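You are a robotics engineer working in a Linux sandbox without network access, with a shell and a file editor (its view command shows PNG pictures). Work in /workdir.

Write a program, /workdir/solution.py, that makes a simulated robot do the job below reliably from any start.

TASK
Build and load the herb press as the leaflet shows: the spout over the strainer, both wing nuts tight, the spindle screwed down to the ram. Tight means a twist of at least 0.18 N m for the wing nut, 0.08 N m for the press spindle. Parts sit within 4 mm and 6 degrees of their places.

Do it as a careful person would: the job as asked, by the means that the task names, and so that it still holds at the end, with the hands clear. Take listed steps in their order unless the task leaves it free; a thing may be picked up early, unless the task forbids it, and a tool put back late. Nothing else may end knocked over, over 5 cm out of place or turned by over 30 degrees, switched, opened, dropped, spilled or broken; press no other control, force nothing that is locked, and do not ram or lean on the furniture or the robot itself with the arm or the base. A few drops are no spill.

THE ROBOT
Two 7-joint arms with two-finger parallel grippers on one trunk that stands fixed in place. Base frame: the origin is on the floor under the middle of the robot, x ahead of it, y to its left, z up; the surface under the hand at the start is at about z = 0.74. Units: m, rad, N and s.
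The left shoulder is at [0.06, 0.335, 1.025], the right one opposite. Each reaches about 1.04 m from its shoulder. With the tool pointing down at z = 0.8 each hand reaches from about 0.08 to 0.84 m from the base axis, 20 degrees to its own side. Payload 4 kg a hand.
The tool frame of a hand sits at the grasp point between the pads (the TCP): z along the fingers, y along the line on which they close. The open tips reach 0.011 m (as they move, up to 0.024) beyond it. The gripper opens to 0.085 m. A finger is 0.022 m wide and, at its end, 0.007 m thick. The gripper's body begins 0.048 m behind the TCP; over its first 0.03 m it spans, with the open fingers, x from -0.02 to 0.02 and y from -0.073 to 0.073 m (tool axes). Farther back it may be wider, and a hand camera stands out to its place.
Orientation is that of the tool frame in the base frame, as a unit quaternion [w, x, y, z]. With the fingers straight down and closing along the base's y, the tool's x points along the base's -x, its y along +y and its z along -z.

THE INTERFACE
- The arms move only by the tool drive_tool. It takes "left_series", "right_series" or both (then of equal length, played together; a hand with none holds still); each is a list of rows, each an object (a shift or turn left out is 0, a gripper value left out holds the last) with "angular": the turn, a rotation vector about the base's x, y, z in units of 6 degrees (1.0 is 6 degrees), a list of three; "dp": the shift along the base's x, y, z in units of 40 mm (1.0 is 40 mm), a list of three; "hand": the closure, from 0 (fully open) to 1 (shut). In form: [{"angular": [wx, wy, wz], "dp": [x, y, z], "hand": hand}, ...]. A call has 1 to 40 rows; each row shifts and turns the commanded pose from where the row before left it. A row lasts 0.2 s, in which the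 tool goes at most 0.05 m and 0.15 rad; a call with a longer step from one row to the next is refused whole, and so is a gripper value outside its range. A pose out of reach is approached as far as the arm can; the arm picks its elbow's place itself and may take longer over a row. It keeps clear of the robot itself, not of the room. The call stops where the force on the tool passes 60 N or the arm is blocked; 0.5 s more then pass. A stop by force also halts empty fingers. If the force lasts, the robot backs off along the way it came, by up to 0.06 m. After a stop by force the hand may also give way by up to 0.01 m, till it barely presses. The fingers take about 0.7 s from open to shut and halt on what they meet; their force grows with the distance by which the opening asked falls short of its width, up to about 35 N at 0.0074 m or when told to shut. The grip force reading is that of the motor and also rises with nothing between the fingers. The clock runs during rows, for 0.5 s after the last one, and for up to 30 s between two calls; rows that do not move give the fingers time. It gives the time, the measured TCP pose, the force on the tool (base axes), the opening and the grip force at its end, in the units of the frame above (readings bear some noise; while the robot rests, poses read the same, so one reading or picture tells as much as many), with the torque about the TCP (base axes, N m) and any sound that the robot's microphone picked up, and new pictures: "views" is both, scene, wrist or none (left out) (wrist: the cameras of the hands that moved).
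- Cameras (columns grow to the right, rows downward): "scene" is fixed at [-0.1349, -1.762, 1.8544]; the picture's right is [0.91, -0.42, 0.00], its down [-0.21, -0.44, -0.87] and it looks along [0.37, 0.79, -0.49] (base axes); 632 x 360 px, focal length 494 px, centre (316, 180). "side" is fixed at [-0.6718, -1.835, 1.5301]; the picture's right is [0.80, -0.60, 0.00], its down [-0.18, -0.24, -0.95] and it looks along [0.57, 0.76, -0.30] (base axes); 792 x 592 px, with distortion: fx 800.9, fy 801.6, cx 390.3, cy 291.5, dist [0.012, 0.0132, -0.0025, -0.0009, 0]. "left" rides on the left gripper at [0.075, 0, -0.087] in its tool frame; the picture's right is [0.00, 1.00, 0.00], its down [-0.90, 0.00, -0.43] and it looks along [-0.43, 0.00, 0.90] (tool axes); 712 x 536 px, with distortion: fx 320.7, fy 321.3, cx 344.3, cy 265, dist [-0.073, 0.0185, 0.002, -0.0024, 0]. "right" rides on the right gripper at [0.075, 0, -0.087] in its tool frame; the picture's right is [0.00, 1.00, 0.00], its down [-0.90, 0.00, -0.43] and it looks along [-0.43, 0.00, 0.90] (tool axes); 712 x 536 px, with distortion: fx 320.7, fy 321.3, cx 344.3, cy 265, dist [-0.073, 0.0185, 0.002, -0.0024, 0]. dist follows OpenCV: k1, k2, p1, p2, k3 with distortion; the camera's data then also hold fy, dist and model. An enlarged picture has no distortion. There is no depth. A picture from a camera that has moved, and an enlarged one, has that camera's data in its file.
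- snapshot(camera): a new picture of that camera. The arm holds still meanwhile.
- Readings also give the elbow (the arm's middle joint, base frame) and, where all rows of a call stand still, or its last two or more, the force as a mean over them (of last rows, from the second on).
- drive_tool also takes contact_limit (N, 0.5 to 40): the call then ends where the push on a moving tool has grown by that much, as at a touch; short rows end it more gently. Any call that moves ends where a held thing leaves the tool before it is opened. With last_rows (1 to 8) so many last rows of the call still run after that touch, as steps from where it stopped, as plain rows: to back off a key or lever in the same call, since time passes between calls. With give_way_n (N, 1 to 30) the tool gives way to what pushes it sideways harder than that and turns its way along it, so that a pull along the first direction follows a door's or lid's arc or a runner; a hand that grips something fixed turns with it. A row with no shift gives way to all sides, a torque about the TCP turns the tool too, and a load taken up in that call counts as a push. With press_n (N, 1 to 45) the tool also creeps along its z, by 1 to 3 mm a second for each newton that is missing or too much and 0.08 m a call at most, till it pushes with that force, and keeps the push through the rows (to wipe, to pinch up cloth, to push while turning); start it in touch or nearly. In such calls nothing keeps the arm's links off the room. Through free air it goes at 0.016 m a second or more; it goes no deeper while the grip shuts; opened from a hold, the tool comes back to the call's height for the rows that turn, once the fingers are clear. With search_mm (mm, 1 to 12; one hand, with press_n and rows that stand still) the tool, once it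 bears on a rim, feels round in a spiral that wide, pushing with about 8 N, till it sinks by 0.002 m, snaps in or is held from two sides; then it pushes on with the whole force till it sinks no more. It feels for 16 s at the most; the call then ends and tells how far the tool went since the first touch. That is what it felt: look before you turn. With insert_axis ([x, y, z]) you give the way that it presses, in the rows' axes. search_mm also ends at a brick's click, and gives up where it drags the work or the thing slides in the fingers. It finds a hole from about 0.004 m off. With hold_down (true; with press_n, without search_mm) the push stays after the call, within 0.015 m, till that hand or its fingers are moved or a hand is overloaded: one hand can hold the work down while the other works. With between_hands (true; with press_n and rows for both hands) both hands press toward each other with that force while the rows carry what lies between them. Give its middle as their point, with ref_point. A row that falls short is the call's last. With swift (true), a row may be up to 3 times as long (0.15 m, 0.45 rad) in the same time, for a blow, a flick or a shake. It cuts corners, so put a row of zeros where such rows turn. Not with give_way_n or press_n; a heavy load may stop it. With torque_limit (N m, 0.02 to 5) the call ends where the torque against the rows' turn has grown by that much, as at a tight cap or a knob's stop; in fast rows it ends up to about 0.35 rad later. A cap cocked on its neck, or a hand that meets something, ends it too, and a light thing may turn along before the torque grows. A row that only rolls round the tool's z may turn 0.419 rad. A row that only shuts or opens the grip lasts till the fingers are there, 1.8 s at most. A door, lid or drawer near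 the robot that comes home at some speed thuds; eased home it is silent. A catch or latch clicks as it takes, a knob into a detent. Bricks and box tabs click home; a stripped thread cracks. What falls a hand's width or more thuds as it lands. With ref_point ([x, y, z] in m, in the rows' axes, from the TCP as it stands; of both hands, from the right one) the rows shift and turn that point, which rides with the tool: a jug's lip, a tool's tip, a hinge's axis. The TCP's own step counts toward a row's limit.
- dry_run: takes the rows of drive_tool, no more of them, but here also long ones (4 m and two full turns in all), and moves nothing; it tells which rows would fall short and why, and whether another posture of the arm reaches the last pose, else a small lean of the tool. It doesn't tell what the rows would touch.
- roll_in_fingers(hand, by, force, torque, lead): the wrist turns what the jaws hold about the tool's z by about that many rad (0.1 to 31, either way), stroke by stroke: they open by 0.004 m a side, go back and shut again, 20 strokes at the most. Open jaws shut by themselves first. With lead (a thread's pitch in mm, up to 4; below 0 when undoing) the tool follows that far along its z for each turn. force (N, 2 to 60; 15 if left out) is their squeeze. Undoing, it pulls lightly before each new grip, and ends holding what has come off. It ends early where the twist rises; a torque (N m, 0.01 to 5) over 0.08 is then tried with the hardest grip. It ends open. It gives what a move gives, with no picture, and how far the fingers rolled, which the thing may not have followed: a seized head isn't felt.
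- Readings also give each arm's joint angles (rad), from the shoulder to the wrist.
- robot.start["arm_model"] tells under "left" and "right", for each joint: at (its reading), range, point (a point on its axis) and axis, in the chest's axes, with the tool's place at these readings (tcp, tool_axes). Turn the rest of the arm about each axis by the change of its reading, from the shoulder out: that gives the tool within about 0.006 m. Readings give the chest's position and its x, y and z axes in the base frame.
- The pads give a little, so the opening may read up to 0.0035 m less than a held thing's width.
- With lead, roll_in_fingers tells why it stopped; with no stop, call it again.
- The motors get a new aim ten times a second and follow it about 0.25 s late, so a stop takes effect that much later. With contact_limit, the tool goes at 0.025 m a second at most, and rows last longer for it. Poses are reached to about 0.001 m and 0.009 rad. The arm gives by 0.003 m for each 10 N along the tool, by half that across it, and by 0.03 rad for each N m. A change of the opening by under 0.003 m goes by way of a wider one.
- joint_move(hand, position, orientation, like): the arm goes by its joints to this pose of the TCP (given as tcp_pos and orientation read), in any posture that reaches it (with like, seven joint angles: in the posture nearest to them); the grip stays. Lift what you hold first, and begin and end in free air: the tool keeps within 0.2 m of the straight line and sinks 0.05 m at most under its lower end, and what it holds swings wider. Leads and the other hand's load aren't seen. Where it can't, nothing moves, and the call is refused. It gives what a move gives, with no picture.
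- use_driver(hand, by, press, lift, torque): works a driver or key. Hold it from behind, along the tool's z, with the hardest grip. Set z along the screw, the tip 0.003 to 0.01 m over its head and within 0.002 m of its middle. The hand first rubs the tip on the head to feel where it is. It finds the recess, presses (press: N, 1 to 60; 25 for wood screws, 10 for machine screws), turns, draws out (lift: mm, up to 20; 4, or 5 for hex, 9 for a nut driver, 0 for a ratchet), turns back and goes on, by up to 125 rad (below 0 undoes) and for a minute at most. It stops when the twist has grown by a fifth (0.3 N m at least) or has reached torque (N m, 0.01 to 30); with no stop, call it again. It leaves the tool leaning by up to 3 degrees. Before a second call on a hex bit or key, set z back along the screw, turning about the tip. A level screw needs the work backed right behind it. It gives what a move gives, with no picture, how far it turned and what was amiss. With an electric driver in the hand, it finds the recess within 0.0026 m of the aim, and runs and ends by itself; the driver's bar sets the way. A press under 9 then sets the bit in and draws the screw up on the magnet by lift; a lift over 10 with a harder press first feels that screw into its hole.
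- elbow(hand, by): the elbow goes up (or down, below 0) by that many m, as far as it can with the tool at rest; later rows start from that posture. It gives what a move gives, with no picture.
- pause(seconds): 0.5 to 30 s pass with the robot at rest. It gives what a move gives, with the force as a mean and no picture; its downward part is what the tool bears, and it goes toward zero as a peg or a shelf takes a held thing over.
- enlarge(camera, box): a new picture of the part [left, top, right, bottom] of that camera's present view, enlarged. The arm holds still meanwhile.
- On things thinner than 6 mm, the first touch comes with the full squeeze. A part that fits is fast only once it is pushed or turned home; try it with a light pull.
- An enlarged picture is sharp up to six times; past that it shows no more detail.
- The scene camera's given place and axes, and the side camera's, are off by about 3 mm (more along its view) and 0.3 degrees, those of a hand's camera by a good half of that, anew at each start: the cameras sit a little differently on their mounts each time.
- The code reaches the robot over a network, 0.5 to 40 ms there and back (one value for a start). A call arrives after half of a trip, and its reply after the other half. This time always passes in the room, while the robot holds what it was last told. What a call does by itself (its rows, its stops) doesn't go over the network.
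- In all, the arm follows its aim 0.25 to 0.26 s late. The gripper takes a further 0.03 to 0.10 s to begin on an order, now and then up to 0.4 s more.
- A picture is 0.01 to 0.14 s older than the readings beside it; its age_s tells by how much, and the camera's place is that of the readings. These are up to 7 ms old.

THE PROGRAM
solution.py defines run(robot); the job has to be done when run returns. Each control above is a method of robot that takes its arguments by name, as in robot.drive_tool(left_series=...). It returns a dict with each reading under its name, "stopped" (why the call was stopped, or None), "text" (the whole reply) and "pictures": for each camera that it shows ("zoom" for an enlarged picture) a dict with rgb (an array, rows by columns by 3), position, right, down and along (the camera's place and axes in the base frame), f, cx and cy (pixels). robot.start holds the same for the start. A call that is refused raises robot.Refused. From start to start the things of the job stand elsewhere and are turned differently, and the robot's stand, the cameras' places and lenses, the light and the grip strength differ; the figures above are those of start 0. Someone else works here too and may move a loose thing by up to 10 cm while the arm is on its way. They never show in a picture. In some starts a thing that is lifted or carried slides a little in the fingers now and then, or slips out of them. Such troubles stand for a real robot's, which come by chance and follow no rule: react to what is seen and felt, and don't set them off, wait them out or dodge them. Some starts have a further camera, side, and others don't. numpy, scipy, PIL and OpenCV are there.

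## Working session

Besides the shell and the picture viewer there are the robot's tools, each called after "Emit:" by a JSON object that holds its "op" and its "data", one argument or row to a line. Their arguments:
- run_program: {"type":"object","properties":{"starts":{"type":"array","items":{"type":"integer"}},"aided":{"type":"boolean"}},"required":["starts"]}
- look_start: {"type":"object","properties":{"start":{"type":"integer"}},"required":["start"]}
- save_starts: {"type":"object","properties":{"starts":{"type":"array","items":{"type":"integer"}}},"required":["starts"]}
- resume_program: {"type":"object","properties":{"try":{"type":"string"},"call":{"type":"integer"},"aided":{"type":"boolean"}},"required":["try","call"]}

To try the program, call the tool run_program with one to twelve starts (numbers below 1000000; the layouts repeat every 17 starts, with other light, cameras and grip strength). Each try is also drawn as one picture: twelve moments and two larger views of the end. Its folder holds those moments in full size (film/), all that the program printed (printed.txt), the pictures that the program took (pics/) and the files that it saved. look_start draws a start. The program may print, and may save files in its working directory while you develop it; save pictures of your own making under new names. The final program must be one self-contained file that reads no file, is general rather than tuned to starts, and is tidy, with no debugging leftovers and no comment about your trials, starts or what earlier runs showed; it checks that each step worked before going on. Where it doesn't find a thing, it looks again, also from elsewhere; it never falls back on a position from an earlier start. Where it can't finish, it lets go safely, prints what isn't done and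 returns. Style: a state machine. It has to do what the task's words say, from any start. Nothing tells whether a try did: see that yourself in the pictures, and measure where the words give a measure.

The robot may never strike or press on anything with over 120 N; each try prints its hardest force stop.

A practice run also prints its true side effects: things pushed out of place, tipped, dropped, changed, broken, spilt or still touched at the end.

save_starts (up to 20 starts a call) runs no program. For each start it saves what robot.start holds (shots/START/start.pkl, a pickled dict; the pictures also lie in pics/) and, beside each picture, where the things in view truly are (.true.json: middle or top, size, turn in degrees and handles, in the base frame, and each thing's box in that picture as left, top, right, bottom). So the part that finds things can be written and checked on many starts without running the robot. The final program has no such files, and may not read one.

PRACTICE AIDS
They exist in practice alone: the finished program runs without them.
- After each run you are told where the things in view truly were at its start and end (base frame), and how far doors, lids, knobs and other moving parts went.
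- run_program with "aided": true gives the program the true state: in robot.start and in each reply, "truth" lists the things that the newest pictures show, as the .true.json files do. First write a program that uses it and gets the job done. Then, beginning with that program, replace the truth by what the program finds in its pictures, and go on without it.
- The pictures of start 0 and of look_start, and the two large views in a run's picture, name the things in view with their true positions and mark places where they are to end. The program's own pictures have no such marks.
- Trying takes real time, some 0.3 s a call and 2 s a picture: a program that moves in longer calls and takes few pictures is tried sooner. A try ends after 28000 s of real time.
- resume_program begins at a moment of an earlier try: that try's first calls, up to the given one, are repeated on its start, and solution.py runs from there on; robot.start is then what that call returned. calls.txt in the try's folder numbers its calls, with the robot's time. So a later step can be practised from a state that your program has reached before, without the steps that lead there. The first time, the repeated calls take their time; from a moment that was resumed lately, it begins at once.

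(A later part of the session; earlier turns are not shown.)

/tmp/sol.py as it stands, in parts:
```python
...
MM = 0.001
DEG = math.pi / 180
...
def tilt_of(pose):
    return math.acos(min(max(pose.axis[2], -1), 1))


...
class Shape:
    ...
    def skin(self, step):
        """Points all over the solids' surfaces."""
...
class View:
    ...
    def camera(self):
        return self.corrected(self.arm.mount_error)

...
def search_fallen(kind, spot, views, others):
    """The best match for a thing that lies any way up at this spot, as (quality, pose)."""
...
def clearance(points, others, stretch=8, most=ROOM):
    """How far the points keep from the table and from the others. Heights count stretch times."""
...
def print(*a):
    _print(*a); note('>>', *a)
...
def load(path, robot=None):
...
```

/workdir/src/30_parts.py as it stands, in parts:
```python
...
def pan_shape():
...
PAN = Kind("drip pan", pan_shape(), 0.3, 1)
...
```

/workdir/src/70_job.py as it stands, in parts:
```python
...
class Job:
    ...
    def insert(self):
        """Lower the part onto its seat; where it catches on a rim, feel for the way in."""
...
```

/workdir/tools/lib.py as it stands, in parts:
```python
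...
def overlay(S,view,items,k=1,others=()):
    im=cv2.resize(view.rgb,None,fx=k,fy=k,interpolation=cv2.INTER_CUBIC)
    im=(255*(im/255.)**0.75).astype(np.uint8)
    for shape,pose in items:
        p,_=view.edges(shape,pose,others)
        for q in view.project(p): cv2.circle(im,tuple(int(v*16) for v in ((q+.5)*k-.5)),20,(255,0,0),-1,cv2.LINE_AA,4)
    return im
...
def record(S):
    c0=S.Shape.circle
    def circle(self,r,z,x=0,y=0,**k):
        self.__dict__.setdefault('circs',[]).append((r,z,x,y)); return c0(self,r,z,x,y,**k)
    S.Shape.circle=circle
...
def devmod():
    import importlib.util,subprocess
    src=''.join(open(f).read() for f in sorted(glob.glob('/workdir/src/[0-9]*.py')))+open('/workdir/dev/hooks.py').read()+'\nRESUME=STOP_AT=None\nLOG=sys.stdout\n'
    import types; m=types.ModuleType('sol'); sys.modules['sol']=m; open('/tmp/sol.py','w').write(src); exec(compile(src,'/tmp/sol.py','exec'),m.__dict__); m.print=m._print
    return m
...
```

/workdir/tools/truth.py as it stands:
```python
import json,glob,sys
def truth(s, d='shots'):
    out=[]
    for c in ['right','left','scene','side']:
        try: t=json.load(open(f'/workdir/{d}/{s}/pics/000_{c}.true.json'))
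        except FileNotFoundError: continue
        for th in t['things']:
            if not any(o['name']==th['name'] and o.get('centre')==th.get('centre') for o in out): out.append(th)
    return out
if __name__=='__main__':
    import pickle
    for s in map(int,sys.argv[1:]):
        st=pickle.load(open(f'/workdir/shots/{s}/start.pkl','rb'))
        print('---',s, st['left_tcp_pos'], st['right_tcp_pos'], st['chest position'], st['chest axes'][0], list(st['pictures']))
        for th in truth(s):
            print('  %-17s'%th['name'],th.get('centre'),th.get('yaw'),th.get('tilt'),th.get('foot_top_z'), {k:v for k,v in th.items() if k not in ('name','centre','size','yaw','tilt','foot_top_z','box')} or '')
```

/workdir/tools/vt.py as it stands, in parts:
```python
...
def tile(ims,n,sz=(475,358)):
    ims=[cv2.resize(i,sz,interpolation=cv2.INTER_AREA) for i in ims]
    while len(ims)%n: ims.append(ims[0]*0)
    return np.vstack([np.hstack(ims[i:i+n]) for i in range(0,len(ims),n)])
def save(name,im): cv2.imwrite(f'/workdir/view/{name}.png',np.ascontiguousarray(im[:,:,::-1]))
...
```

```bash
cd /workdir; cat src/60_plan.py
```

```text
# ---------------------------------------------------------------- planning

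@dataclass(eq=False)
class Thing:
    kind: Kind
    pose: Pose
    views: list = field(default_factory=list)
    seated: bool = False

    @property
    def middle(self):
        return self.pose(self.kind.shape.middle)

    @property
    def top(self):
        return self.pose(self.kind.shape.skin(0.01))[:, 2].max()

    @property
    def fallen(self):
        return tilt_of(self.pose) > 15 * DEG


@dataclass(eq=False)
class Step:
    """A picture of the leaflet: a kind of part and its place on the frame, in mm.

    entry: how far it slides in or over. guide: the part whose middle it has to meet, if not the frame itself.
    pitch, travel, twist: a thread's lead, about how far it is screwed down, and the torque to leave it with, in N m.
    """
    kind: Kind
    spot: tuple
    height: float
    entry: float
    guide: Kind = None
    pitch: float = 0
    travel: float = 0
    twist: float = 0
    thing: Thing = None


def leaflet_steps():
    return [
        Step(CUP, RING, 12, 6),
        Step(STRAINER, RING, 34, 8, CUP),
        Step(PAN, PEDESTAL, 58, 5),
        Step(DISC, PEDESTAL, 67, 9, PAN),
        Step(BAG, PEDESTAL, 78, 1, DISC),
        Step(BASKET, PEDESTAL, 67, 36, DISC),
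        Step(RAM, PEDESTAL, 103, 19, BASKET),
        Step(BEAM, PEDESTAL, 153, 33),
        *(Step(COLLAR, post, 169, 17) for post in POSTS),
        *(Step(NUT, post, 185.5, 1, pitch=1.5, travel=7.5, twist=0.35) for post in POSTS),
        Step(SPINDLE, PEDESTAL, 172, 1, BEAM, pitch=5, travel=26.5, twist=0.2),
    ]


@dataclass(eq=False)
class Grip:
    """The tool's pose in the frame of the thing that it holds."""
    pose: Pose
    width: float
    cost: float


@dataclass
class Hold:
    """A way to hold a part, in mm and degrees.

    heights: of the fingertips, the best first. places: of the middle of the jaws at heading 0.
    """
    width: float
    heights: tuple
    headings: tuple = (0,)
    places: tuple = ((0, 0),)
    cost: float = 0


HOLDS = {
    CUP: [Hold(46, (12,))],
    STRAINER: [Hold(50, (8,))],
    PAN: [Hold(4, (10.8,), range(0, 360, 30), ((0, 50.3), (0, -50.3)))],
    DISC: [Hold(50.4, (1.5, 4))],
    BAG: [Hold(48, (5,))],
    BASKET: [Hold(58.5, (32,))],
    RAM: [Hold(23.7, (22,))],
    BEAM: [Hold(37.6, (2, 7)), Hold(21.4, (2, 7), places=((33, 0), (-33, 0)), cost=2),
           Hold(21.4, (2, 7), places=((48, 0), (-48, 0)), cost=3)],
    COLLAR: [Hold(23, (1.3, 3.5))],
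    NUT: [Hold(19, (1.3, 4)), Hold(19, (1.3, 4), (-22, 22), cost=1.5)],
    SPINDLE: [Hold(51.5, (52, 42), (0, 15))],
}
# Where the jaws can close on a part that has fallen over: its width there, the middle, and the line of the jaws.
PINCHES = {
    CUP: [(46, (0, 0, 17), EY)],
    STRAINER: [(50, (0, 0, 13), EY)],
    PAN: [(16.6, (0, -66, 16), EX)],
    DISC: [(50.4, (0, 0, 5.6), EY)],
    BAG: [(48, (0, 0, 12.5), EY)],
    BASKET: [(58.5, (0, 0, 34), EY)],
    RAM: [(23.7, (0, 0, 28), EY)],
    BEAM: [(37.6, (0, 0, 8), EY), (15.7, (35, 0, 8), EZ)],
    COLLAR: [(23, (0, 0, 4.4), EY)],
    NUT: [(46.8, (0, 0, 14.3), EX), (19, (0, 0, 5), EY)],
    SPINDLE: [(51.5, (0, 0, 69), EY), (51.5, (0, 0, 69), unit([0.26, 0.97, 0])), (13.2, (0, 0, 35), EY)],
}
# For screwing: how much wider the fingers open between strokes, the height of their tips, and the most that the hand
# may lean as it starts the thread.
THREAD_HOLDS = {NUT: (36, 3, 7), SPINDLE: (12, 54, 32)}
LEANS = (0, -12, 12, -24, 24, -36)
ROOM = 12 * MM
WRIST_POINTS = Shape().tube(70, 0, -370, -260).skin(0.02)


def hand_points(gap):
    return np.vstack([gripper_shape(round(min(gap, OPEN), 3)).skin(6 * MM), WRIST_POINTS])


def fits_round(kind, tool, width):
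    return gripper_shape(width + 8 * MM).distance(tool.local(kind.shape.skin(3 * MM))).min() > 0


@lru_cache(None)
def grips(kind):
    found = []
    for hold in HOLDS[kind]:
        width = hold.width * MM
        for heading, (x, y), (rank, height), lean in product(hold.headings, hold.places, enumerate(hold.heights), LEANS):
            turn, sin = rot(-EY * lean * DEG) @ DOWN, math.sin(lean * DEG)
            tips = np.array([x + 12 * sin, y, height + 11 * abs(sin)]) * MM
            pose = flat((0, 0, 0), heading * DEG) @ Pose(tips - fingertip(width) * turn[:, 2], turn)
            if fits_round(kind, pose, width):
                found.append(Grip(pose, width, hold.cost + 2.5 * rank + (lean / 17) ** 2))
    return found


def righting(kind, tool, width):
    """The most upright pose in which a thing that is held like this can be set on the origin."""
    hanging = swing(tool.axis, -EZ)
    turn = rotvec(swing(hanging[:, 2], EZ))
    for lean in np.r_[np.arange(min(np.linalg.norm(turn), MOST_LEAN), 0, -4 * DEG), 0]:
        pose = kind.shape.resting(rot(unit(turn) * lean) @ hanging)
        if (pose @ tool)(hand_points(width + 9 * MM))[:, 2].min() > -0.5 * MM:
            break
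    return pose


@lru_cache(None)
def righting_grips(kind):
    """Grips from all sides; the nearer to upright they can set the part down, the cheaper."""
    found = []
    for (width, middle, line), sense, lean in product(PINCHES[kind], (1, -1), range(0, 360, 10)):
        turn = swing(EY, sense * line) @ rot(EY * lean * DEG)
        for aside, depth, cost in ((0, 12, 0), (0, 6, 1), (5, 5, 2), (-5, 5, 2), (7.5, 3, 4), (-7.5, 3, 4)):
            tool = Pose(np.multiply(middle, MM), turn) @ Pose([aside * MM, 0, depth * MM - fingertip(width * MM)])
            if fits_round(kind, tool, width * MM):
                pose = righting(kind, tool, width * MM)
                cost += 1 + (tilt_of(pose) / DEG / 12) ** 2 + (lean_of(pose @ tool) / DEG / 20) ** 2
                found.append(Grip(tool, width * MM, cost))
    return found


def alike(pose, fold):
    """The poses in which a thing looks the same as in this one."""
    count = fold or 24
    return [pose @ flat((0, 0, 0), 2 * math.pi * i / count) for i in range(count)]


def clearance(points, others, stretch=8, most=ROOM):
    """How far the points keep from the table and from the others. Heights count stretch times."""
    low, high = points.min(0), points.max(0)
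    least = min(most, stretch * (low[2] - TABLE))
    for shape, pose in others:
        middle = pose(shape.middle)
        if np.linalg.norm(middle - np.clip(middle, low, high)) < shape.radius + most:
            local = pose.local(points)
            near = local[((local > shape.bounds[0] - [most, most, 1]) & (local < shape.bounds[1] + most)).all(1)]
            if len(near):
                least = min(least, shape.distance(near, stretch, filled=True).min())
    return least


def tightness(tool, gaps, others):
    """A cost for the want of room round the hand at this pose, with its fingers at each of the gaps."""
    room = clearance(tool(np.vstack([hand_points(gap) for gap in gaps])), others)
    return 8 * (1 - room / ROOM) ** 2 + 30 * (room < 2 * MM) if room > -1 * MM else math.inf


def cheapest(options, extra_cost):
    """The least sum of a known cost and one that takes time to tell, with its option."""
    best = (math.inf, None)
    for cost, option in sorted(options, key=lambda entry: entry[0]):
        if cost >= best[0]:
            break
        best = min(best, (cost + extra_cost(option), option), key=lambda entry: entry[0])
    return best


def plan_taking(arm, thing, grip, others):
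    """The cost of the best way to take a thing with this grip, and that way: the tool's pose and its opening."""
    options, poses = [], alike(thing.pose, thing.kind.fold)
    if thing.fallen and thing.kind.reversible:
        poses += [pose @ Pose(2 * thing.kind.shape.middle, DOWN) for pose in poses]
    for pose in poses:
        tool = pose @ grip.pose
        if abs(tool.R[2, 1]) > 0.4:
            continue
        cost = arm.strain(tool) + 0.02 * abs(wrap(tool.yaw - arm.tool.yaw))
        cost += (lean_of(tool) / DEG / 20) ** 2 + (tool.R[2, 1] / 0.15) ** 2
        options += [(cost + extra, (tool, grip.width + spare)) for spare, extra in ((14 * MM, 0), (7 * MM, 1.5))]
    return cheapest(options, lambda way: tightness(way[0], (way[1], grip.width), others))


def first_stroke(tool):
    """How far to turn a part to start its thread: a leaning hand has to swing round it, and gets less far."""
    return 4.5 if lean_of(tool) < 6 * DEG else 1.8


def plan_placing(arm, grip, places, others, step=None):
    """The cost of the best way to leave a held thing at one of the places, and that place."""
    threaded = step is not None and step.pitch > 0
    if threaded and (lean_of(grip.pose) > THREAD_HOLDS[step.kind][2] * DEG or grip.width != grips(step.kind)[0].width):
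        return math.inf, None
    above = ((step.entry if step else 0) + 2) * MM * EZ
    options = []
    for place in places:
        tool = place @ grip.pose
        if threaded:
            stroke = first_stroke(tool)
            cost = max(arm.strain(tool.shifted(above).turned(-EZ * stroke * t, place.p)) for t in (0.1, 0.5, 0.9))
            cost += 3 * max(stroke - LAST_ROLL + arm.side * arm.roll(tool), 0) ** 2
        else:
            cost = max(arm.strain(tool), arm.strain(tool.shifted(above))) + 0.05 * abs(wrap(tool.yaw - arm.tool.yaw))
        options.append((cost, place))
    gaps = (grip.width, grip.width + 9 * MM)
    return cheapest(options, lambda place: tightness((place @ grip.pose).shifted(1.5 * MM * EZ), gaps, others))


def free_spots(shape, table, others):
    """Places on the table or in a tray, clear of the others, where a thing can be set down, each with a cost."""
    spots = np.array([(x, y, 0) for x in np.arange(0.3, 0.75, 0.012) for y in np.arange(-0.4, 0.4, 0.012)])
    spots[:, 2] = ground(spots, others)
    room = within(table, spots)
    for other, pose in others:
        room = np.minimum(room, other.distance(pose.local(spots + 2 * MM * EZ), 100, filled=True))
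    room -= shape.radius
    keep = (room > 4 * MM) & (spots[:, 2] < TABLE + 8 * MM)
    return zip(4 * np.maximum(1 - room[keep] / 0.04, 0), spots[keep])


def route(arm, goal, points, others, least):
    """Poses up, over and down to the goal, no higher than it takes to keep the points of hand and load clear."""
    tops, line, needs = relief(others, 20 * MM), arm.sweep(arm.tool, goal), []

    def at(pose, height):
        return arm.within_reach(Pose([*pose.p[:2], height], pose.R))

    for pose in line:
        needs.append(least)
        for _ in range(3):
            moving = at(pose, needs[-1])(points)
            needs[-1] += max((np.maximum(tops(moving) + 17 * MM, TABLE + 0.05) - moving[:, 2]).max(), 0)
    needs = np.max([needs[:1] + needs[:-1], needs, needs[1:] + needs[-1:]], axis=0)
    needs[0], needs[-1] = max(needs[0], arm.tool.p[2]), max(needs[-1], goal.p[2])
    heights = np.minimum(np.maximum.accumulate(needs), np.maximum.accumulate(needs[::-1])[::-1])
    up, down = (np.arange(pose.p[2], top, 0.04)[1:] for pose, top in ((arm.tool, heights[0]), (goal, heights[-1])))
    return [*(at(arm.tool, z) for z in up), *map(at, line, heights), *(at(goal, z) for z in down[::-1]), goal]
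```

```bash
cd /workdir; sed -n 1,300p src/70_job.py
```

```text
# ---------------------------------------------------------------- the job

class State(Enum):
    SURVEY = auto()
    FIND = auto()
    CHOOSE = auto()
    APPROACH = auto()
    GRASP = auto()
    CARRY = auto()
    SET_DOWN = auto()
    ALIGN = auto()
    INSERT = auto()
    START_THREAD = auto()
    REGRIP = auto()
    SCREW = auto()
    TIGHTEN = auto()
    CHECK = auto()
    RECOVER = auto()
    FINISH = auto()


# Where the hands stand to look over the table: x, the lean outward in degrees, and y of the left and the right hand.
STATIONS = ((0.40, 0, 0.14, -0.44), (0.40, 0, 0.44, -0.14), (0.62, 10, 0.44, -0.14), (0.62, 10, 0.14, -0.44))
OTHER_STATIONS = ((0.32, -8, 0.30, -0.30), (0.52, 4, 0.52, -0.02), (0.70, 16, 0.30, -0.30), (0.52, 4, 0.02, -0.52))
SEARCH_ORDER = (TEAL_TRAY, CREAM_TRAY, LEAFLET, PAN, BEAM, DISC, SPINDLE, BAG, STRAINER, CUP, BASKET, RAM, COLLAR, NUT)
# Parts of a hand camera's picture that leave out the gripper's body.
MIDDLE, WIDE = (110, 0, 602, 370), (57, 0, 655, 450)
DETOUR = 20
MOST_SETBACKS, MOST_APPROACHES = 12, 20


class Job:
    """The state machine. Each state is a method that gives the next state."""

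    def __init__(self, robot):
        self.robot = robot
        self.arms = [Arm(robot, "left"), Arm(robot, "right")]
        self.steps = leaflet_steps()
        self.things, self.table, self.frame = [], None, None
        self.arm = self.step = self.thing = self.grip = self.taking = self.place = None
        self.direct, self.holding, self.setbacks, self.approaches = True, False, 0, 0
        self.turned = self.idle_force = self.idle_twist = None

    def run(self, state=State.SURVEY):
        while state:
            checkpoint(self, state)  # dev
            try:
                state = getattr(self, state.name.lower())()
            except (Setback, self.robot.Refused) as setback:
                print(f"{state.name.lower()}: {setback}")
                self.setbacks += 1
                state = State.RECOVER if self.setbacks < MOST_SETBACKS else State.FINISH

    # What is known about the table

    def others(self, *but):
        return [(thing.kind.shape, thing.pose) for thing in self.things if thing not in but]

    def loose(self, kind):
        return [thing for thing in self.things if thing.kind is kind and not thing.seated]

    def missing(self, kind):
        return kind.count - sum(thing.kind is kind for thing in self.things)

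    def seat(self, step):
        """Where a step's part belongs."""
        seat = self.frame.pose @ flat(np.array([*step.spot, step.height]) * MM)
        for thing in self.things:
            if thing.seated and thing.kind is step.guide:
                seat.p[:2] = thing.pose.p[:2]
        return seat

    def seats(self, step):
        """All the poses in which a step's part may meet its seat."""
        return alike(self.seat(step), 0 if step.pitch else step.kind.fold)

    def move_frame(self, pose):
        change = pose @ self.frame.pose.inverse()
        for thing in self.things:
            if thing.seated or thing is self.frame:
                thing.pose = change @ thing.pose

    def take_stock(self, views, region=WHOLE_TABLE):
        """Search the views for all that is missing."""
        for kind in filter(self.missing, SEARCH_ORDER):
            for merit, pose in search(kind, views, self.others(), self.table, region, self.missing(kind)):
                note("found", kind.name, merit, pose.p, round(pose.yaw / DEG), round(angle_between(pose.axis, EZ) / DEG))  # dev
                self.things.append(Thing(kind, pose, [view for view in views if view.inside(view.project(pose.p))]))

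    def search_near(self, thing, views):
        """Look for a thing round where it was; tells whether it was found."""
        but = [other for other in self.things if other is thing or thing is self.frame and other.seated]
        region = (thing.pose.p[:2] - 0.14, thing.pose.p[:2] + 0.14)
        for merit, pose in search(thing.kind, views, self.others(*but), self.table, region):
            note("found again", thing.kind.name, merit, pose.p, (pose.p - thing.pose.p) / MM)  # dev
            if thing is self.frame:
                self.move_frame(pose)
            thing.pose, thing.views = pose, list(views)
            return True
        return False

    def review(self, view):
        """Follow the things in a wide picture that are no longer where they were."""
        for thing in self.things:
            if not thing.seated and not (self.holding and thing is self.thing):
                merit, sight = quality(thing.kind.shape, thing.pose, [view], self.others(thing))
                in_view = view.inside(view.project(thing.pose(thing.kind.shape.skin(0.02)))).mean() > 0.8
                if in_view and sight > 0.9 and merit < 0.4 * thing.kind.least:
                    note("poor", thing.kind.name, merit, sight)  # dev
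                    self.search_near(thing, [view])

    def track(self, kind, views, near):
        """Look closely wherever the views may show a loose thing of this kind; tells whether there is one."""
        shape, others = kind.shape, self.others()
        standing = [np.r_[pose(shape.coat.mean(0))[:2], pose.p[2]] for _, pose in search(kind, views, others, self.table)]
        for spot in chain(standing, islice(colour_spots(kind, views, others, self.table, near), 6)):
            close = self.look_round(spot + 0.015 * EZ, shape.radius + 0.025)
            merit, pose = search_fallen(kind, spot, close, others)
            note("track", kind.name, spot, merit, pose(shape.middle), "tilt", tilt_of(pose) / DEG)  # dev
            show("track", close[-1], kind, pose, others, close=close, wide=views, spot=spot, table=self.table, near=near)  # dev
            if merit > 0.7 * kind.least and agreement(shape, pose, close, others) > 0.25:
                self.things.append(Thing(kind, fit_resting(kind, pose, close, others), close))
                return True
        return False

    def sight(self, thing):
        """Fit a loose thing to a new close picture; tells whether it is there."""
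        kind, others = thing.kind, self.others(thing)
        view = self.arm.look(thing.middle, kind.shape.radius + 0.015)
        merit, anew = settle(kind, thing.pose, [view], others, 2.5, 4)
        note("sight", kind.name, merit, (anew.p - thing.pose.p) / MM)  # dev
        if merit < 0.6 * kind.least:
            show("missed", view, kind, anew, others)  # dev
            return False
        thing.views = thing.views + [view]
        thing.pose = fit_resting(kind, thing.pose, thing.views, others)
        if quality(kind.shape, thing.pose, [view], others)[0] < 0.7 * merit:
            thing.views, thing.pose = [view], fit_resting(kind, anew, [view], others)
        note("   at", thing.pose.p, "yaw %.1f" % (thing.pose.yaw / DEG), "tilt", angle_between(thing.pose.axis, EZ) / DEG, "views", len(thing.views), quality(kind.shape, thing.pose, [view], others)[0])  # dev
        show("sight", view, kind, thing.pose, others)  # dev
        return True

    def sight_frame(self):
        """Fit the frame to a new picture."""
        view, others = self.arm.look(self.frame.middle - 0.03 * EZ, 0.13), self.others(self.frame)
        pose = refine(FRAME.shape, self.frame.pose, [view], others, freedom((4, 4, 0), (0, 0, 2)))
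        merit = quality(FRAME.shape, pose, [view], others)[0]
        note("frame", merit, (pose.p - self.frame.pose.p) / MM, (pose.yaw - self.frame.pose.yaw) / DEG)  # dev
        show("frame", view, FRAME, pose, others)  # dev
        if merit > FRAME.least:
            self.move_frame(pose)
        elif self.search_near(self.frame, [view, self.arm.look()]):
            raise Setback("the press frame has moved")

    def sight_load(self):
        """Fit the held thing to a new picture: it may sit a little off in the fingers, or have slid."""
        arm, thing = self.arm, self.thing
        self.check_hold()
        view, others = arm.look(thing.middle, thing.kind.shape.radius + 0.012), self.others(thing)
        expected = view.tool @ self.grip.pose.inverse()
        merit, thing.pose = fit_held(thing.kind, expected, view, others)
        note("load", merit, (thing.pose.p - expected.p) @ view.tool.R / MM, rotvec(thing.pose.R @ expected.R.T) @ view.tool.R / DEG)  # dev
        show("load", view, thing.kind, thing.pose, others, expected=expected)  # dev
        self.grip = Grip(thing.pose.inverse() @ view.tool, self.grip.width, 0)

    def close_fingers(self):
        width = self.grip.width
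        self.arm.set_gap(width - 10 * MM)
        if abs(self.arm.gap - width) > min(4 * MM, width / 2):
            raise Setback(f"the fingers did not close on the {self.thing.kind.name} as expected")
        self.holding = True

    def has_hold(self):
        return self.holding and self.arm.gap > max(self.grip.width - 5 * MM, self.grip.width / 2)

    def check_hold(self):
        self.thing.pose = self.arm.tool @ self.grip.pose.inverse()
        if not self.has_hold():
            raise Setback(f"the {self.thing.kind.name} has left the fingers")

    # Moving about

    def look_over_table(self, stations):
        views = []
        for arm in self.arms if self.arm else ():
            self.park(arm)
        for x, lean, *ys in stations:
            goals = [Pose((x, y, 1.09), rot(-EY * lean * DEG) @ DOWN) for y in ys]
            series = [arm.rows(arm.sweep(arm.tool, goal)) for arm, goal in zip(self.arms, goals)]
            length = max(map(len, series)) + 2
            left, right = ([Arm.opening(OPEN)] + rows + [{}] * (length - len(rows)) for rows in series)
            for first in range(0, length + 1, 40):
                reply = self.robot.drive_tool(left_series=left[first:first + 40], right_series=right[first:first + 40])
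                if any([arm.read(reply) for arm in self.arms]):
                    raise Setback(f"the arms were stopped: {reply['stopped']}")
            note("both", *[(a.tool.p, a.joints) for a in self.arms])  # dev
            views += [arm.look(box=MIDDLE) for arm in self.arms]
        return views

    def look_round(self, spot, radius=None):
        """Two pictures of a spot from either side, wide ones or of what lies within the radius."""
        point, views = np.array([np.clip(spot[0], 0.35, 0.68), np.clip(spot[1], -0.5, 0.5), 1.04]), []
        self.use(min(self.arms, key=lambda arm: arm.strain(arm.rolled(point, 0)) + 2 * (arm is not self.arm)))
        arm = self.arm
        for roll in sorted((1.5, -1.5), key=lambda roll: abs(roll - arm.joints[6])):
            tool = arm.rolled(point, roll)
            self.travel(arm, tool.shifted(0.05 * tool.R[:, 0]), OPEN)
            views.append(arm.look(spot, radius) if radius else arm.look(box=WIDE))
        return views

    def travel(self, arm, goal, gap=None):
        """Take a hand, with what it holds, over everything to the goal."""
        loaded = self.holding and arm is self.arm
        points = thin(hand_points(max(arm.gap, gap or 0)), 1600)
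        if loaded:
            points = np.vstack([points, self.grip.pose.local(self.thing.kind.shape.skin(6 * MM))])
        goal = arm.within_reach(goal)
        least = (min if loaded else max)(arm.tool.p[2], goal.p[2])
        arm.follow(route(arm, goal, points, self.others(*[self.thing] * loaded), least), gap)
        arm.go(goal, 4 * MM)

    def park(self, arm):
        goal = arm.rolled((0.41, 0.53 * arm.side, 1.06), 1.5)
        if np.linalg.norm(arm.tool.p - goal.p) > 0.02:
            self.travel(arm, goal)

    def use(self, arm):
        self.arm = arm
        self.park(self.arms[arm is self.arms[0]])

    def rise(self, height):
        arm = self.arm
        arm.follow([arm.within_reach(arm.tool.shifted(t * height * EZ), FARTHEST - 0.015 * t) for t in (0.25, 0.5, 1)])

    def let_go(self):
        """Open the fingers a little and draw them up clear of the thing."""
        self.arm.set_gap(self.grip.width + 9 * MM)
        self.holding = False
        self.rise(max(self.thing.top + 0.055 - self.arm.tool.p[2], 0.03))

    def lower(self, force):
        """Lower the held part until it bears; gives how far it stayed above its place."""
        arm, goal = self.arm, self.place @ self.grip.pose
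        arm.feel(EZ * (goal.p[2] - 8 * MM - arm.tool.p[2]), force)
        self.check_hold()
        note("lowered", (arm.tool.p - goal.p) / MM)  # dev
        return arm.tool.p[2] - goal.p[2]

    # Planning

    def plan(self, steps, things):
        """Pick the step, the part, the arm and the grip that are easiest together."""
        def cost_of(option):
            step, thing, arm, grip = option
            others = self.others(thing)
            taking, way = plan_taking(arm, thing, grip, others)
            if taking == math.inf:
                return taking
            placing = plan_placing(arm, grip, self.seats(step), others, step)[0]
            ways[option] = way, placing < DETOUR
            return taking + min(placing, DETOUR)

        kind, ways = things[0].kind, {}
        options = [(grip.cost + 0.3 * (arm is not self.arm), (step, thing, arm, grip))
                   for step, thing, arm in product(steps, things, self.arms)
                   for grip in grips(kind) + (righting_grips(kind) if thing.fallen else [])]
        cost, option = cheapest(options, cost_of)
        if option is None:
            self.things = [thing for thing in self.things if thing not in things]
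            self.thing = None
            raise Setback(f"there is no way to take hold of the {kind.name}")
        self.step, self.thing, arm, self.grip = option
        self.taking, self.direct = ways[option]
        note("plan", arm.hand, "cost", cost, "grip", self.grip.cost, self.grip.width, "direct", self.direct, "open", self.taking[1], "yaw", self.taking[0].yaw / DEG, "lean", angle_between(self.taking[0].axis, -EZ) / DEG)  # dev
        self.use(arm)

    def free_place(self):
        """A clear place that the hand reaches and from which the part can be taken well to its seat."""
        others, seat = self.others(self.thing), self.seat(self.step)
        ease = {arm: arm.strain(arm.rolled(seat.p + 0.03 * EZ, 0)) for arm in self.arms}
        options = []
        for cost, spot in free_spots(self.thing.kind.shape, self.table, others):
            retaking = min(ease[arm] + arm.strain(arm.rolled(spot + 0.03 * EZ, 0)) for arm in self.arms)
            leaving = self.arm.strain(self.arm.rolled(spot + 0.03 * EZ, 0))
            options.append((cost + retaking + leaving + 3 * np.linalg.norm(spot - seat.p), flat(spot)))
        options.sort(key=lambda entry: entry[0])
        stance = righting(self.thing.kind, self.grip.pose, self.grip.width)
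        plans = [(cost, *plan_placing(self.arm, self.grip, [pose @ stance for pose in alike(spot, 0)], others))
                 for cost, spot in options[:60:5] + options[60::40]]
        place = min(plans, key=lambda plan: plan[0] + plan[1], default=[None])[-1]
        if place is None:
            raise Setback(f"there is no free place to set the {self.thing.kind.name} down")
        return place

    def over_part(self, gap):
        """The planned grasp, raised until the fingertips are this far over the part."""
        tool = self.taking[0]
        return tool.shifted(EZ * max(self.thing.top + gap + 0.024 - tool.p[2], 0.01))
```

```bash
cd /workdir; sed -n 301,600p src/70_job.py; cat dev/t36.py
```

```text
    def over_place(self, gap):
        """The tool's pose with the held part this far over where it first meets its place."""
        return (self.place @ self.grip.pose).shifted(EZ * (gap + self.direct * self.step.entry * MM))

    def aim_at_seat(self):
        """Aim the held part at its seat, turned as little as may be; tells whether the hand can take it there."""
        held, step = upright(self.thing.pose), self.step
        self.place = Pose(self.seat(step).p, held.R)
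        if step.kind.fold and not step.pitch:
            self.place = min(self.seats(step), key=lambda seat: abs(wrap(seat.yaw - held.yaw)))
        return plan_placing(self.arm, self.grip, [self.place], self.others(self.thing), step)[0] < math.inf

    # The states

    def survey(self):
        """Look over the whole table, set the cameras true on the frame, and find everything."""
        for arm in self.arms:
            arm.straighten(Pose((0.4, 0.3 * arm.side, 1.12), DOWN))
        views = self.look_over_table(OTHER_STATIONS if self.setbacks % 2 else STATIONS)
        for arm in self.arms:
            arm.wood = wood_tone([view for view in views if view.arm is arm])
        self.table = table_outline(views)
        found = search(FRAME, views, [], self.table)
        if not found:
            raise Setback("the press frame is not to be seen")
        frame = Thing(FRAME, found[0][1])
        self.things, fits = [frame], []
        for arm in self.arms:
            self.use(arm)
            for roll in (2.1, 0, -2.1):
                self.travel(arm, arm.rolled((*frame.pose.p[:2], 0.99), roll))
                views.append(arm.look(frame.middle - 0.03 * EZ, 0.13))
            fits.append(calibrate(arm, FRAME.shape, frame.pose, [view for view in views if view.arm is arm], []))
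            note("calibrated", fits[-1].p, fits[-1].yaw / DEG, arm.mount_error.p / MM, rotvec(arm.mount_error.R) / DEG, arm.mount.p)  # dev
        frame.pose, self.frame = mean_pose(fits), frame
        self.take_stock(views)
        if any(map(self.missing, PARTS)):
            self.take_stock(self.look_over_table(STATIONS if self.setbacks % 2 else OTHER_STATIONS))
        return State.CHOOSE

    def find(self):
        """Look for the part that the step needs: round the way that it has gone, or else over the whole table."""
        kind, lost, self.thing, way = self.step.kind, self.thing, None, []
        if lost in self.loose(kind):
            self.things.remove(lost)
            way = np.linspace(lost.pose.p, self.taking[0].p, 5)
            views = self.look_round(way[0])
            if np.linalg.norm((way[-1] - way[0])[:2]) > 0.1:
                views += self.look_round(way[-1])
        else:
            views = self.look_over_table(STATIONS if self.setbacks % 2 else OTHER_STATIONS)
        for view in views:
            self.review(view)
        if not self.track(kind, views, way):
            raise Setback(f"the {kind.name} is not to be seen")
        return State.CHOOSE

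    def choose(self):
        """Take up the leaflet's next step."""
        to_do = [step for step in self.steps if not step.thing]
        if not to_do:
            return State.FINISH
        self.step, kind = to_do[0], to_do[0].kind
        if not self.loose(kind):
            return State.FIND
        self.plan([step for step in to_do if step.kind is kind], self.loose(kind))
        return State.APPROACH

    def approach(self):
        """Go over the part and see that it, and what is round it, is still there."""
        arm, was = self.arm, self.thing.pose
        self.approaches += 1
        if self.approaches > MOST_APPROACHES:
            return State.FINISH
        self.travel(arm, self.over_part(0.06), self.taking[1])
        self.review(arm.look())
        if not self.sight(self.thing):
            return State.FIND
        self.plan([self.step], [self.thing])
        if np.linalg.norm(self.thing.pose.p - was.p) > 0.015 or arm is not self.arm:
            return State.APPROACH
        return State.GRASP

    def grasp(self):
        """Take a last close look, feel down round the part and close the fingers on it."""
        arm, thing = self.arm, self.thing
        was, (tool, opening) = thing.pose, self.taking
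        self.travel(arm, self.over_part(0.012), opening)
        if not self.sight(thing):
            return State.FIND
        if np.linalg.norm(thing.pose.p - was.p) > 4 * MM:
            return State.APPROACH
        tool = thing.pose @ was.inverse() @ tool
        arm.go(arm.within_reach(tool.shifted(EZ * (arm.tool.p[2] - tool.p[2])), FARTHEST), 1 * MM)
        touched = arm.drive(arm.rows([tool], 3.5 * MM), contact_limit=4)
        if not touched and arm.tool.p[2] > tool.p[2] + 0.6 * MM:
            arm.feel(EZ * (tool.p[2] - arm.tool.p[2]), 3)
        if arm.tool.p[2] > tool.p[2] + 2.5 * MM:
            raise Setback(f"the fingers met something on their way down to the {thing.kind.name}")
        self.close_fingers()
        off = tool.local(arm.tool.p) * [1, 0, 1]
        self.grip, thing.views = Grip(self.grip.pose @ Pose(off), self.grip.width, 0), []
        return State.CARRY

    def carry(self):
        """Take the part over its seat or, where this grip will not do there, over a free place for a new one."""
        if self.direct:
            others = self.others(self.thing)
            cost, self.place = plan_placing(self.arm, self.grip, self.seats(self.step), others, self.step)
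            self.direct = cost < 2 * DETOUR
            note("aim", cost)  # dev
        if not self.direct:
            self.place = self.free_place()
        note("carry", self.direct, self.place.p, "tool yaw", (self.place @ self.grip.pose).yaw / DEG)  # dev
        self.travel(self.arm, self.over_place(0.02))
        return State.ALIGN if self.direct else State.SET_DOWN

    def set_down(self):
        self.sight_load()
        self.arm.go(self.over_place(8 * MM), 1.5 * MM)
        if self.lower(3) > 4 * MM:
            raise Setback(f"something lies where the {self.thing.kind.name} was to be set down")
        self.let_go()
        self.thing.pose = Pose([*self.thing.pose.p[:2], self.place.p[2]], upright(self.thing.pose).R)
        return State.FIND if tilt_of(self.place) > 3 * DEG else State.CHOOSE

    def align(self):
        """Measure the frame and the held part, and bring the part just over its seat."""
        arm = self.arm
        self.check_hold()
        self.sight_frame()
        for close in (False, True, True):
            self.sight_load()
            if not self.aim_at_seat():
                raise Setback(f"the {self.thing.kind.name} sits badly in the fingers")
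            goal = self.over_place(3 * MM)
            there = close and np.linalg.norm(goal.p - arm.tool.p) < 2.5 * MM
            arm.go(goal, 0.4 * MM if there else 1.5 * MM)
            if there:
                break
        return State.START_THREAD if self.step.pitch else State.INSERT

    def insert(self):
        """Lower the part onto its seat; where it catches on a rim, feel for the way in."""
        arm, step = self.arm, self.step
        short = self.lower(4)
        if short > 2.5 * MM and step.entry > 1:
            arm.drive([{}] * 5, press_n=8, search_mm=3, insert_axis=[0, 0, -1])
            self.check_hold()
            short = self.thing.pose.p[2] - self.place.p[2]
            note("searched", (self.thing.pose.p - self.place.p) / MM)  # dev
        if short > max(4, 0.4 * step.entry) * MM:
            raise Setback(f"the {step.kind.name} does not go home")
        self.let_go()
        return State.CHECK

    def start_thread(self):
        """Set the part on its thread, turn it in under a light push, and try it with a light pull."""
        arm, step = self.arm, self.step
        self.idle_force, self.idle_twist = arm.force, arm.moment[2]
        self.lower(3)
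        angle = min(arm.spin_left(-1), first_stroke(arm.tool))
        height = arm.tool.p[2]  # dev
        turns = np.linspace(0, angle, 2 + int(angle / 0.14))[1:]
        arm.drive(arm.rows([arm.steady.turned(-EZ * turn, self.thing.pose.p) for turn in turns]),
                  press_n=3, insert_axis=[0, 0, -1], torque_limit=0.2)
        note("sank", (height - arm.tool.p[2]) / MM, "of", angle / 2 / math.pi * step.pitch)  # dev
        self.check_hold()
        if arm.pull(8 * MM, 4):
            raise Setback(f"the thread of the {step.kind.name} has not caught")
        self.turned = angle
        return State.REGRIP

    def screwed(self):
        """How far the part has gone down its thread, by the turns that it was given."""
        return min(self.turned / (2 * math.pi) * self.step.pitch, self.step.travel) * MM

    def regrip(self):
        """Open, turn the hand back, and take the part again, straight and in the middle."""
        arm, kind = self.arm, self.step.kind
        spare, tips, _ = THREAD_HOLDS[kind]
        arm.set_gap(self.grip.width + spare * MM)
        height = self.place.p[2] - self.screwed() + tips * MM + fingertip(self.grip.width)
        arm.go(Pose([*self.place.p[:2], height], swing(arm.tool.axis, -EZ) @ arm.tool.R), 0.8 * MM)
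        if arm.spin(math.pi if kind is NUT else arm.spin_left(1), 0.39):
            raise Setback(f"the fingers met something as they went back round the {kind.name}")
        self.idle_force, self.idle_twist = arm.force, arm.moment[2]
        self.close_fingers()
        return State.SCREW

    def turn(self, angle, step, **options):
        """Turn the held part clockwise along its thread; gives the reason where that was stopped."""
        arm, yaw = self.arm, self.arm.tool.yaw
        stopped = arm.spin(-angle, step, self.step.pitch * MM, **options)
        self.turned += (yaw - arm.tool.yaw + 0.3) % (2 * math.pi) - 0.3
        self.thing.pose = flat(self.place.p - self.screwed() * EZ, arm.tool.yaw)
        return stopped

    def screw(self):
        """One stroke of the wrist: brisk while the thread's end is far, slow near it."""
        arm, step = self.arm, self.step
        far = (step.travel / step.pitch - 0.6) * 2 * math.pi - self.turned
        if far < -8 * math.pi:
            raise Setback(f"the {step.kind.name} turns without end")
        stopped = far > 0.3 and self.turn(min(far, arm.spin_left(-1)), 0.35, torque_limit=0.15)
        if not stopped and arm.spin_left(-1) > 0.3:
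            stopped = self.turn(arm.spin_left(-1), 0.1, torque_limit=0.12)
        note("turns", self.turned / 2 / math.pi, "F", arm.force - self.idle_force, "M", arm.moment[2] - self.idle_twist, stopped)  # dev
        return State.TIGHTEN if stopped else State.REGRIP

    def tighten(self):
        """Take up the play in the fingers, then go on in small steps until the twist is well over what counts."""
        arm, twist = self.arm, self.step.twist
        if self.turn(max(min(1, arm.spin_left(-1)), 0.04), 0.04, torque_limit=twist):
            for _ in range(10):
                self.turn(0.06 / self.step.pitch, 0.1)
                note("twist", self.turned / 2 / math.pi, arm.moment[2] - self.idle_twist, arm.force - self.idle_force)  # dev
                if arm.moment[2] - self.idle_twist > twist:
                    self.let_go()
                    return State.CHECK
        return State.SCREW if arm.spin_left(-1) > 0.3 else State.REGRIP

    def check(self):
        """See that the part sits where it belongs, if need be from a second side."""
        arm, thing, step = self.arm, self.thing, self.step
        kind, others = thing.kind, self.others(thing)
        seat = Pose(self.seat(step).p - step.travel * MM * EZ, upright(thing.pose).R if step.pitch else self.place.R)
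        for least in (kind.least, 0.7 * kind.least):
            view = arm.look(seat(kind.shape.middle), kind.shape.radius + 0.015)
            merit, pose = fit_seated(kind, seat, view, others, range(-30, 31, 10) if step.pitch else (0,))
            note("check", merit, (pose.p - seat.p) / MM, angle_between(pose.axis, EZ) / DEG, wrap(pose.yaw - self.frame.pose.yaw) / DEG)  # dev
            show("check", view, thing.kind, pose, others, expected=seat)  # dev
            off = tilt_of(pose) if step.pitch or not kind.fold else np.linalg.norm(rotvec(pose.R @ seat.R.T))
            if merit > least and np.linalg.norm(pose.p - seat.p) < 3.5 * MM and off < 5 * DEG:
                thing.pose, thing.seated, step.thing = pose, True, thing
                self.turned, self.setbacks, self.approaches = None, 0, 0
                print(f"the {kind.name} is in place")
                return State.CHOOSE
            self.travel(arm, arm.rolled(seat.p + 0.14 * EZ, -math.copysign(1, arm.roll(arm.tool))))
        raise Setback(f"the {kind.name} is not seen in its place")

    def recover(self):
        """Get the hand clear after a setback, and go on from what it now holds."""
        if not self.frame:
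            return State.SURVEY
        if not self.thing or self.thing.seated:
            return State.CHOOSE
        if self.turned is not None:
            return State.REGRIP
        if self.has_hold():
            if self.arm.pull(max(self.over_place(0.02).p[2] - self.arm.tool.p[2], 0.01), 9):
                self.direct = self.direct and (self.setbacks % 3 != 0 or self.thing.kind is SPINDLE)
                return State.CARRY
            self.check_hold()
            self.let_go()
            return State.CHECK
        over_seat = self.holding and np.linalg.norm((self.arm.tool.p - self.seat(self.step).p)[:2]) < 0.06
        self.holding = False
        if self.arm.gap < self.taking[1]:
            self.arm.set_gap(self.taking[1])
        self.rise(0.06)
        return State.CHECK if over_seat and self.direct and not self.step.pitch else State.FIND

    def finish(self):
        """Let go, take the hands away and say what is left undone."""
        with suppress(Setback, self.robot.Refused):
            if self.has_hold() and self.turned is None:
                self.arm.feel(-0.3 * EZ, 4, 4 * MM)
                self.check_hold()
            if self.holding:
                self.let_go()
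            for arm in self.arms:
                self.park(arm)
        missing = [step.kind.name for step in self.steps if not step.thing]
        print("Not done: " + ", ".join(missing) if missing else "The press is built and loaded.")
        return None


def run(robot):
    Job(robot).run()
import sys; sys.path.insert(0,'/workdir/tools')
from lib import *
import lib
S=devmod(); MM=1e-3; from sol import *
record(S); PAN.shape=pan_shape()
D=[S.load(f) for f in sorted(glob.glob('runs/021_start22/v0[78]*_sight_pan.pkl'))]
print([[t for t in d['truth'] if 'pan' in t['name']] for d in D][:3:2])
D=D[:2]; views=[d['view'] for d in D]; others=[(a.shape,p) for a,p in D[0]['others']]
c=[t for t in D[0]['truth'] if 'pan' in t['name']][0]['centre']
q,p=search_fallen(PAN,np.r_[D[0]['pose'].p[:2],.745],views,others); print(q,tilt_of(p)/DEG,p(PAN.shape.middle),c)
edge_report(S,PAN.shape,p,views,others,1.5)
ims=[overlay(S,v,[(PAN.shape,p)]) for v in views]
for f in sorted(glob.glob('runs/024_start25/v*_pan.pkl'))[:4]:
    d=S.load(f); o=[(a.shape,p) for a,p in d['others']]; print(f[-20:],agreement(PAN.shape,d['pose'],[d['view']],o)); ims.append(overlay(S,d['view'],[(PAN.shape,d['pose'])],others=o))
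save('a',tile(ims,3,(520,390)))
```

```bash
cd /workdir; cat tools/lib.py | head -80; cat > dev/t37.py <<'E'
import sys; sys.path.insert(0,'/workdir/tools')
from lib import *
import lib
S=devmod(); MM=1e-3; from sol import *
record(S); PAN.shape=pan_shape()
D=[S.load(f) for f in sorted(glob.glob('runs/021_start22/v0[78]*_sight_pan.pkl'))]
print(len(D))
D=D[:2]; views=[d['view'] for d in D]; others=[(a.shape,p) for a,p in D[0]['others']]
print([ (a.name,p.p.round(3)) for a,p in D[0]['others'] if np.linalg.norm(p.p[:2]-[.66,.217])<0.25])
print([v.camera.p.round(3) for v in views])
c=[t for t in D[0]['truth'] if 'pan' in t['name']][0]; print(c)
old=S.rests
def rests(shape,pose,others):
    print(round(tilt_of(pose)/DEG), pose(shape.middle).round(4), 'clear', round(clearance(pose(shape.skin(3*MM)),others,1)/MM,1), old(shape,pose,others))
    return True
S.rests=rests
q,p=search_fallen(PAN,np.r_[D[0]['pose'].p[:2],.745],views,others); print(q,tilt_of(p)/DEG,p(PAN.shape.middle))
ims=[overlay(S,v,[(PAN.shape,p)]) for v in views]
save('a',tile(ims,2,(700,525)))
E
python dev/t37.py
```

```text
import glob,pickle,sys,math,json
sys.path.insert(0,'/workdir/tools')
from vt import *
from truth import truth
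def build(upto='99'):
    src=''.join(open(f).read() for f in sorted(glob.glob('/workdir/src/[0-9]*.py')) if f.split('/')[-1][:2]<=upto)
    import os
    if not os.path.exists('/workdir/dev/built.py') or open('/workdir/dev/built.py').read()!=src: open('/workdir/dev/built.py','w').write(src)
    sys.path.insert(0,'/workdir/dev')
    import built
    return built
def overlay(S,view,items,k=1,others=()):
    im=cv2.resize(view.rgb,None,fx=k,fy=k,interpolation=cv2.INTER_CUBIC)
    im=(255*(im/255.)**0.75).astype(np.uint8)
    for shape,pose in items:
        p,_=view.edges(shape,pose,others)
        for q in view.project(p): cv2.circle(im,tuple(int(v*16) for v in ((q+.5)*k-.5)),20,(255,0,0),-1,cv2.LINE_AA,4)
    return im
class FakeArm:
    def __init__(s,S,hand,gap=0.085):
        s.hand=hand; s.gap=gap; s.mount_error=S.Pose(); s.mount=S.Pose([.0751,0,-.0875],S.rot(np.array([-349.1,-349.05,1542.15])/1000))
def record(S):
    c0=S.Shape.circle
    def circle(self,r,z,x=0,y=0,**k):
        self.__dict__.setdefault('circs',[]).append((r,z,x,y)); return c0(self,r,z,x,y,**k)
    S.Shape.circle=circle
def edge_report(S,shape,poses,views,others=(),reach=1.0,xy=0):
    rows={}
    if not isinstance(poses,list): poses=[poses]*len(views)
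    for v,pose in zip(views,poses):
        pts,ac=v.edges(shape,pose,others)
        if len(pts)<8: continue
        off,con=v.find_edges(pts,ac,reach/1000)
        loc=pose.local(pts)*1000; a=ac@pose.R
        for l,aa,o,c in zip(loc,a,off,con):
            key=None
            for r,z,x,y in getattr(shape,'circs',[]):
                if abs(np.hypot(l[0]-x,l[1]-y)-r)<1e-3 and abs(l[2]-z)<1e-3: key=('circle',r,z,x,y); break
            else:
                for r,m in shape.sides:
                    x,y=m[0,:2]*1000
                    if abs(np.hypot(l[0]-x,l[1]-y)-r*1000)<1e-3: key=('side',round(r*1000,2),0,round(x),round(y)); break
            if key: rad=S.unit([l[0]-x,l[1]-y,0])
            else:
                e=shape.edge_points*1000; j=np.argmin(np.linalg.norm(e-l,axis=1)); t=shape.edge_tangents[j]
                rad=S.unit(np.cross(t,[0,0,1])); rad=rad*np.sign(rad@l); key=('line',*(rad*(rad@l))[:2].round(0).astype(int).tolist(),round(float(l[2]),1) if abs(t[2])<1e-6 else 'slope')
            rows.setdefault(key,[]).append((aa@rad,aa[2],o*1000,c,*(aa[:2]*(key[0]!='line')*xy)))
    for k,r in sorted(rows.items(),key=str):
        r=np.array(r)
        if len(r)<8: continue
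        w=r[:,3]**2/(r[:,3]**2+.12**2); x=np.zeros(4); A=r[:,[0,1,4,5]]
        for it in range(8):
            e=r[:,2]-A@x; ww=w/(1+(e/0.3)**2)
            x=np.linalg.solve(A.T@(A*ww[:,None])+0.02*np.eye(4),A.T@(ww*r[:,2]))
        print('   ',*k,'| n',len(r),('dr %.2f dz %.2f'+' dx %.2f dy %.2f'*xy)%tuple(x[:2+2*xy]),'con %.2f'%np.median(r[:,3]),'inl %.2f'%np.mean((abs(e)<.35)&(r[:,3]>.08)))
NAMES={'press frame':'frame','press ram':'ram','press beam':'beam','brass collar':'collar','wing nut':'nut','press spindle':'spindle','stave basket':'basket','oil cup':'cup','brass strainer':'strainer','drip pan':'pan','drain disc':'disc','herb bag':'bag','teal parts tray':'teal','cream parts tray':'cream'}
def true_pose(S,t):
    k=NAMES[t['name']]
    pose=S.flat([*t['centre'][:2],t['foot_top_z'][0]],t['yaw']*S.DEG)
    if t['tilt']>1 and k in('beam','nut'): pose.p[2]=t['centre'][2]-.0103
    if k=='pan': pose=pose.shifted(pose.R[:,1]*.013)
    return k,pose
def devmod():
    import importlib.util,subprocess
    src=''.join(open(f).read() for f in sorted(glob.glob('/workdir/src/[0-9]*.py')))+open('/workdir/dev/hooks.py').read()+'\nRESUME=STOP_AT=None\nLOG=sys.stdout\n'
    import types; m=types.ModuleType('sol'); sys.modules['sol']=m; open('/tmp/sol.py','w').write(src); exec(compile(src,'/tmp/sol.py','exec'),m.__dict__); m.print=m._print
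    return m
def ck(S,pat):
    return S.load(sorted(glob.glob('/workdir/runs/'+pat))[-1])[0]
def vrect(v,o,ur,vr,s=10,grid=2,R=np.eye(3),axes=(0,1)):
    c=v.camera; d=dict(position=c.p,right=c.R[:,0],down=c.R[:,1],along=c.R[:,2],f=v.f,cx=v.centre[0]-.5,cy=v.centre[1]-.5,rgb=v.rgb)
    return rect(d,o,R[:,axes[0]],R[:,axes[1]],ur,vr,s,grid)
def picview(S,run,n,arm):
    d=glob.glob('/workdir/runs/'+run)[-1]
    p=json.load(open(f'{d}/pics/{n:03d}_zoom.json')); p['rgb']=cv2.imread(f'{d}/pics/{n:03d}_zoom.png')[:,:,::-1].copy()
    return S.View(p,arm)
3
[('press frame', array([0.578, 0.033, 0.74 ])), ('teal tray', array([0.64 , 0.315, 0.74 ])), ('drain disc', array([0.541, 0.363, 0.744])), ('herb bag', array([0.762, 0.139, 0.74 ])), ('strainer', array([0.633, 0.023, 0.774])), ('oil cup', array([0.633, 0.023, 0.753]))]
[array([0.746, 0.24 , 0.947]), array([0.603, 0.163, 0.901])]
{'name': 'drip pan', 'centre': [0.66, 0.217, 0.763], 'size': [0.104, 0.13, 0.024], 'yaw': -150.0, 'tilt': 175, 'foot_top_z': [0.743, 0.782]}
   fallen 0.31/184@171 0.34/180@172 0.32/176@171 0.33/167@172 0.33/177@171 0.35/180@171 0.32/176@171 0.34/173@5 0.31/167@171 0.31/164@172
171 [0.6413 0.2237 0.7587] clear -7.0 False
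172 [0.6425 0.2354 0.757 ] clear -6.9 False
171 [0.6502 0.2409 0.7556] clear -10.5 False
172 [0.6442 0.2373 0.757 ] clear -6.4 False
171 [0.6621 0.2185 0.7584] clear -7.3 False
171 [0.6617 0.2182 0.7588] clear -7.5 False
171 [0.6548 0.2412 0.7554] clear -11.1 False
5 [0.6601 0.2159 0.7546] clear -6.9 False
171 [0.6407 0.2309 0.7574] clear -7.5 False
172 [0.6574 0.2163 0.7589] clear -7.2 False
0.3126229643582406 171.40207051273117 [0.6413 0.2237 0.7587]
```

```bash
cd /workdir; cat >> dev/t37.py <<'E'
# free fit from the best candidate near the truth
import itertools
D3=[S.load(f) for f in sorted(glob.glob('runs/021_start22/v0[78]*_sight_pan.pkl'))]
print([d['view'].camera.p.round(3) for d in D3])
raw=[cv2.resize((255*(v.rgb/255.)**0.7).astype(np.uint8),(700,525)) for v in views]
save('a',tile(raw+ims,2,(700,525)))
E
python dev/t37.py | tail -1
```

```text
[array([0.746, 0.24 , 0.947]), array([0.603, 0.163, 0.901]), array([0.742, 0.243, 0.947])]
```

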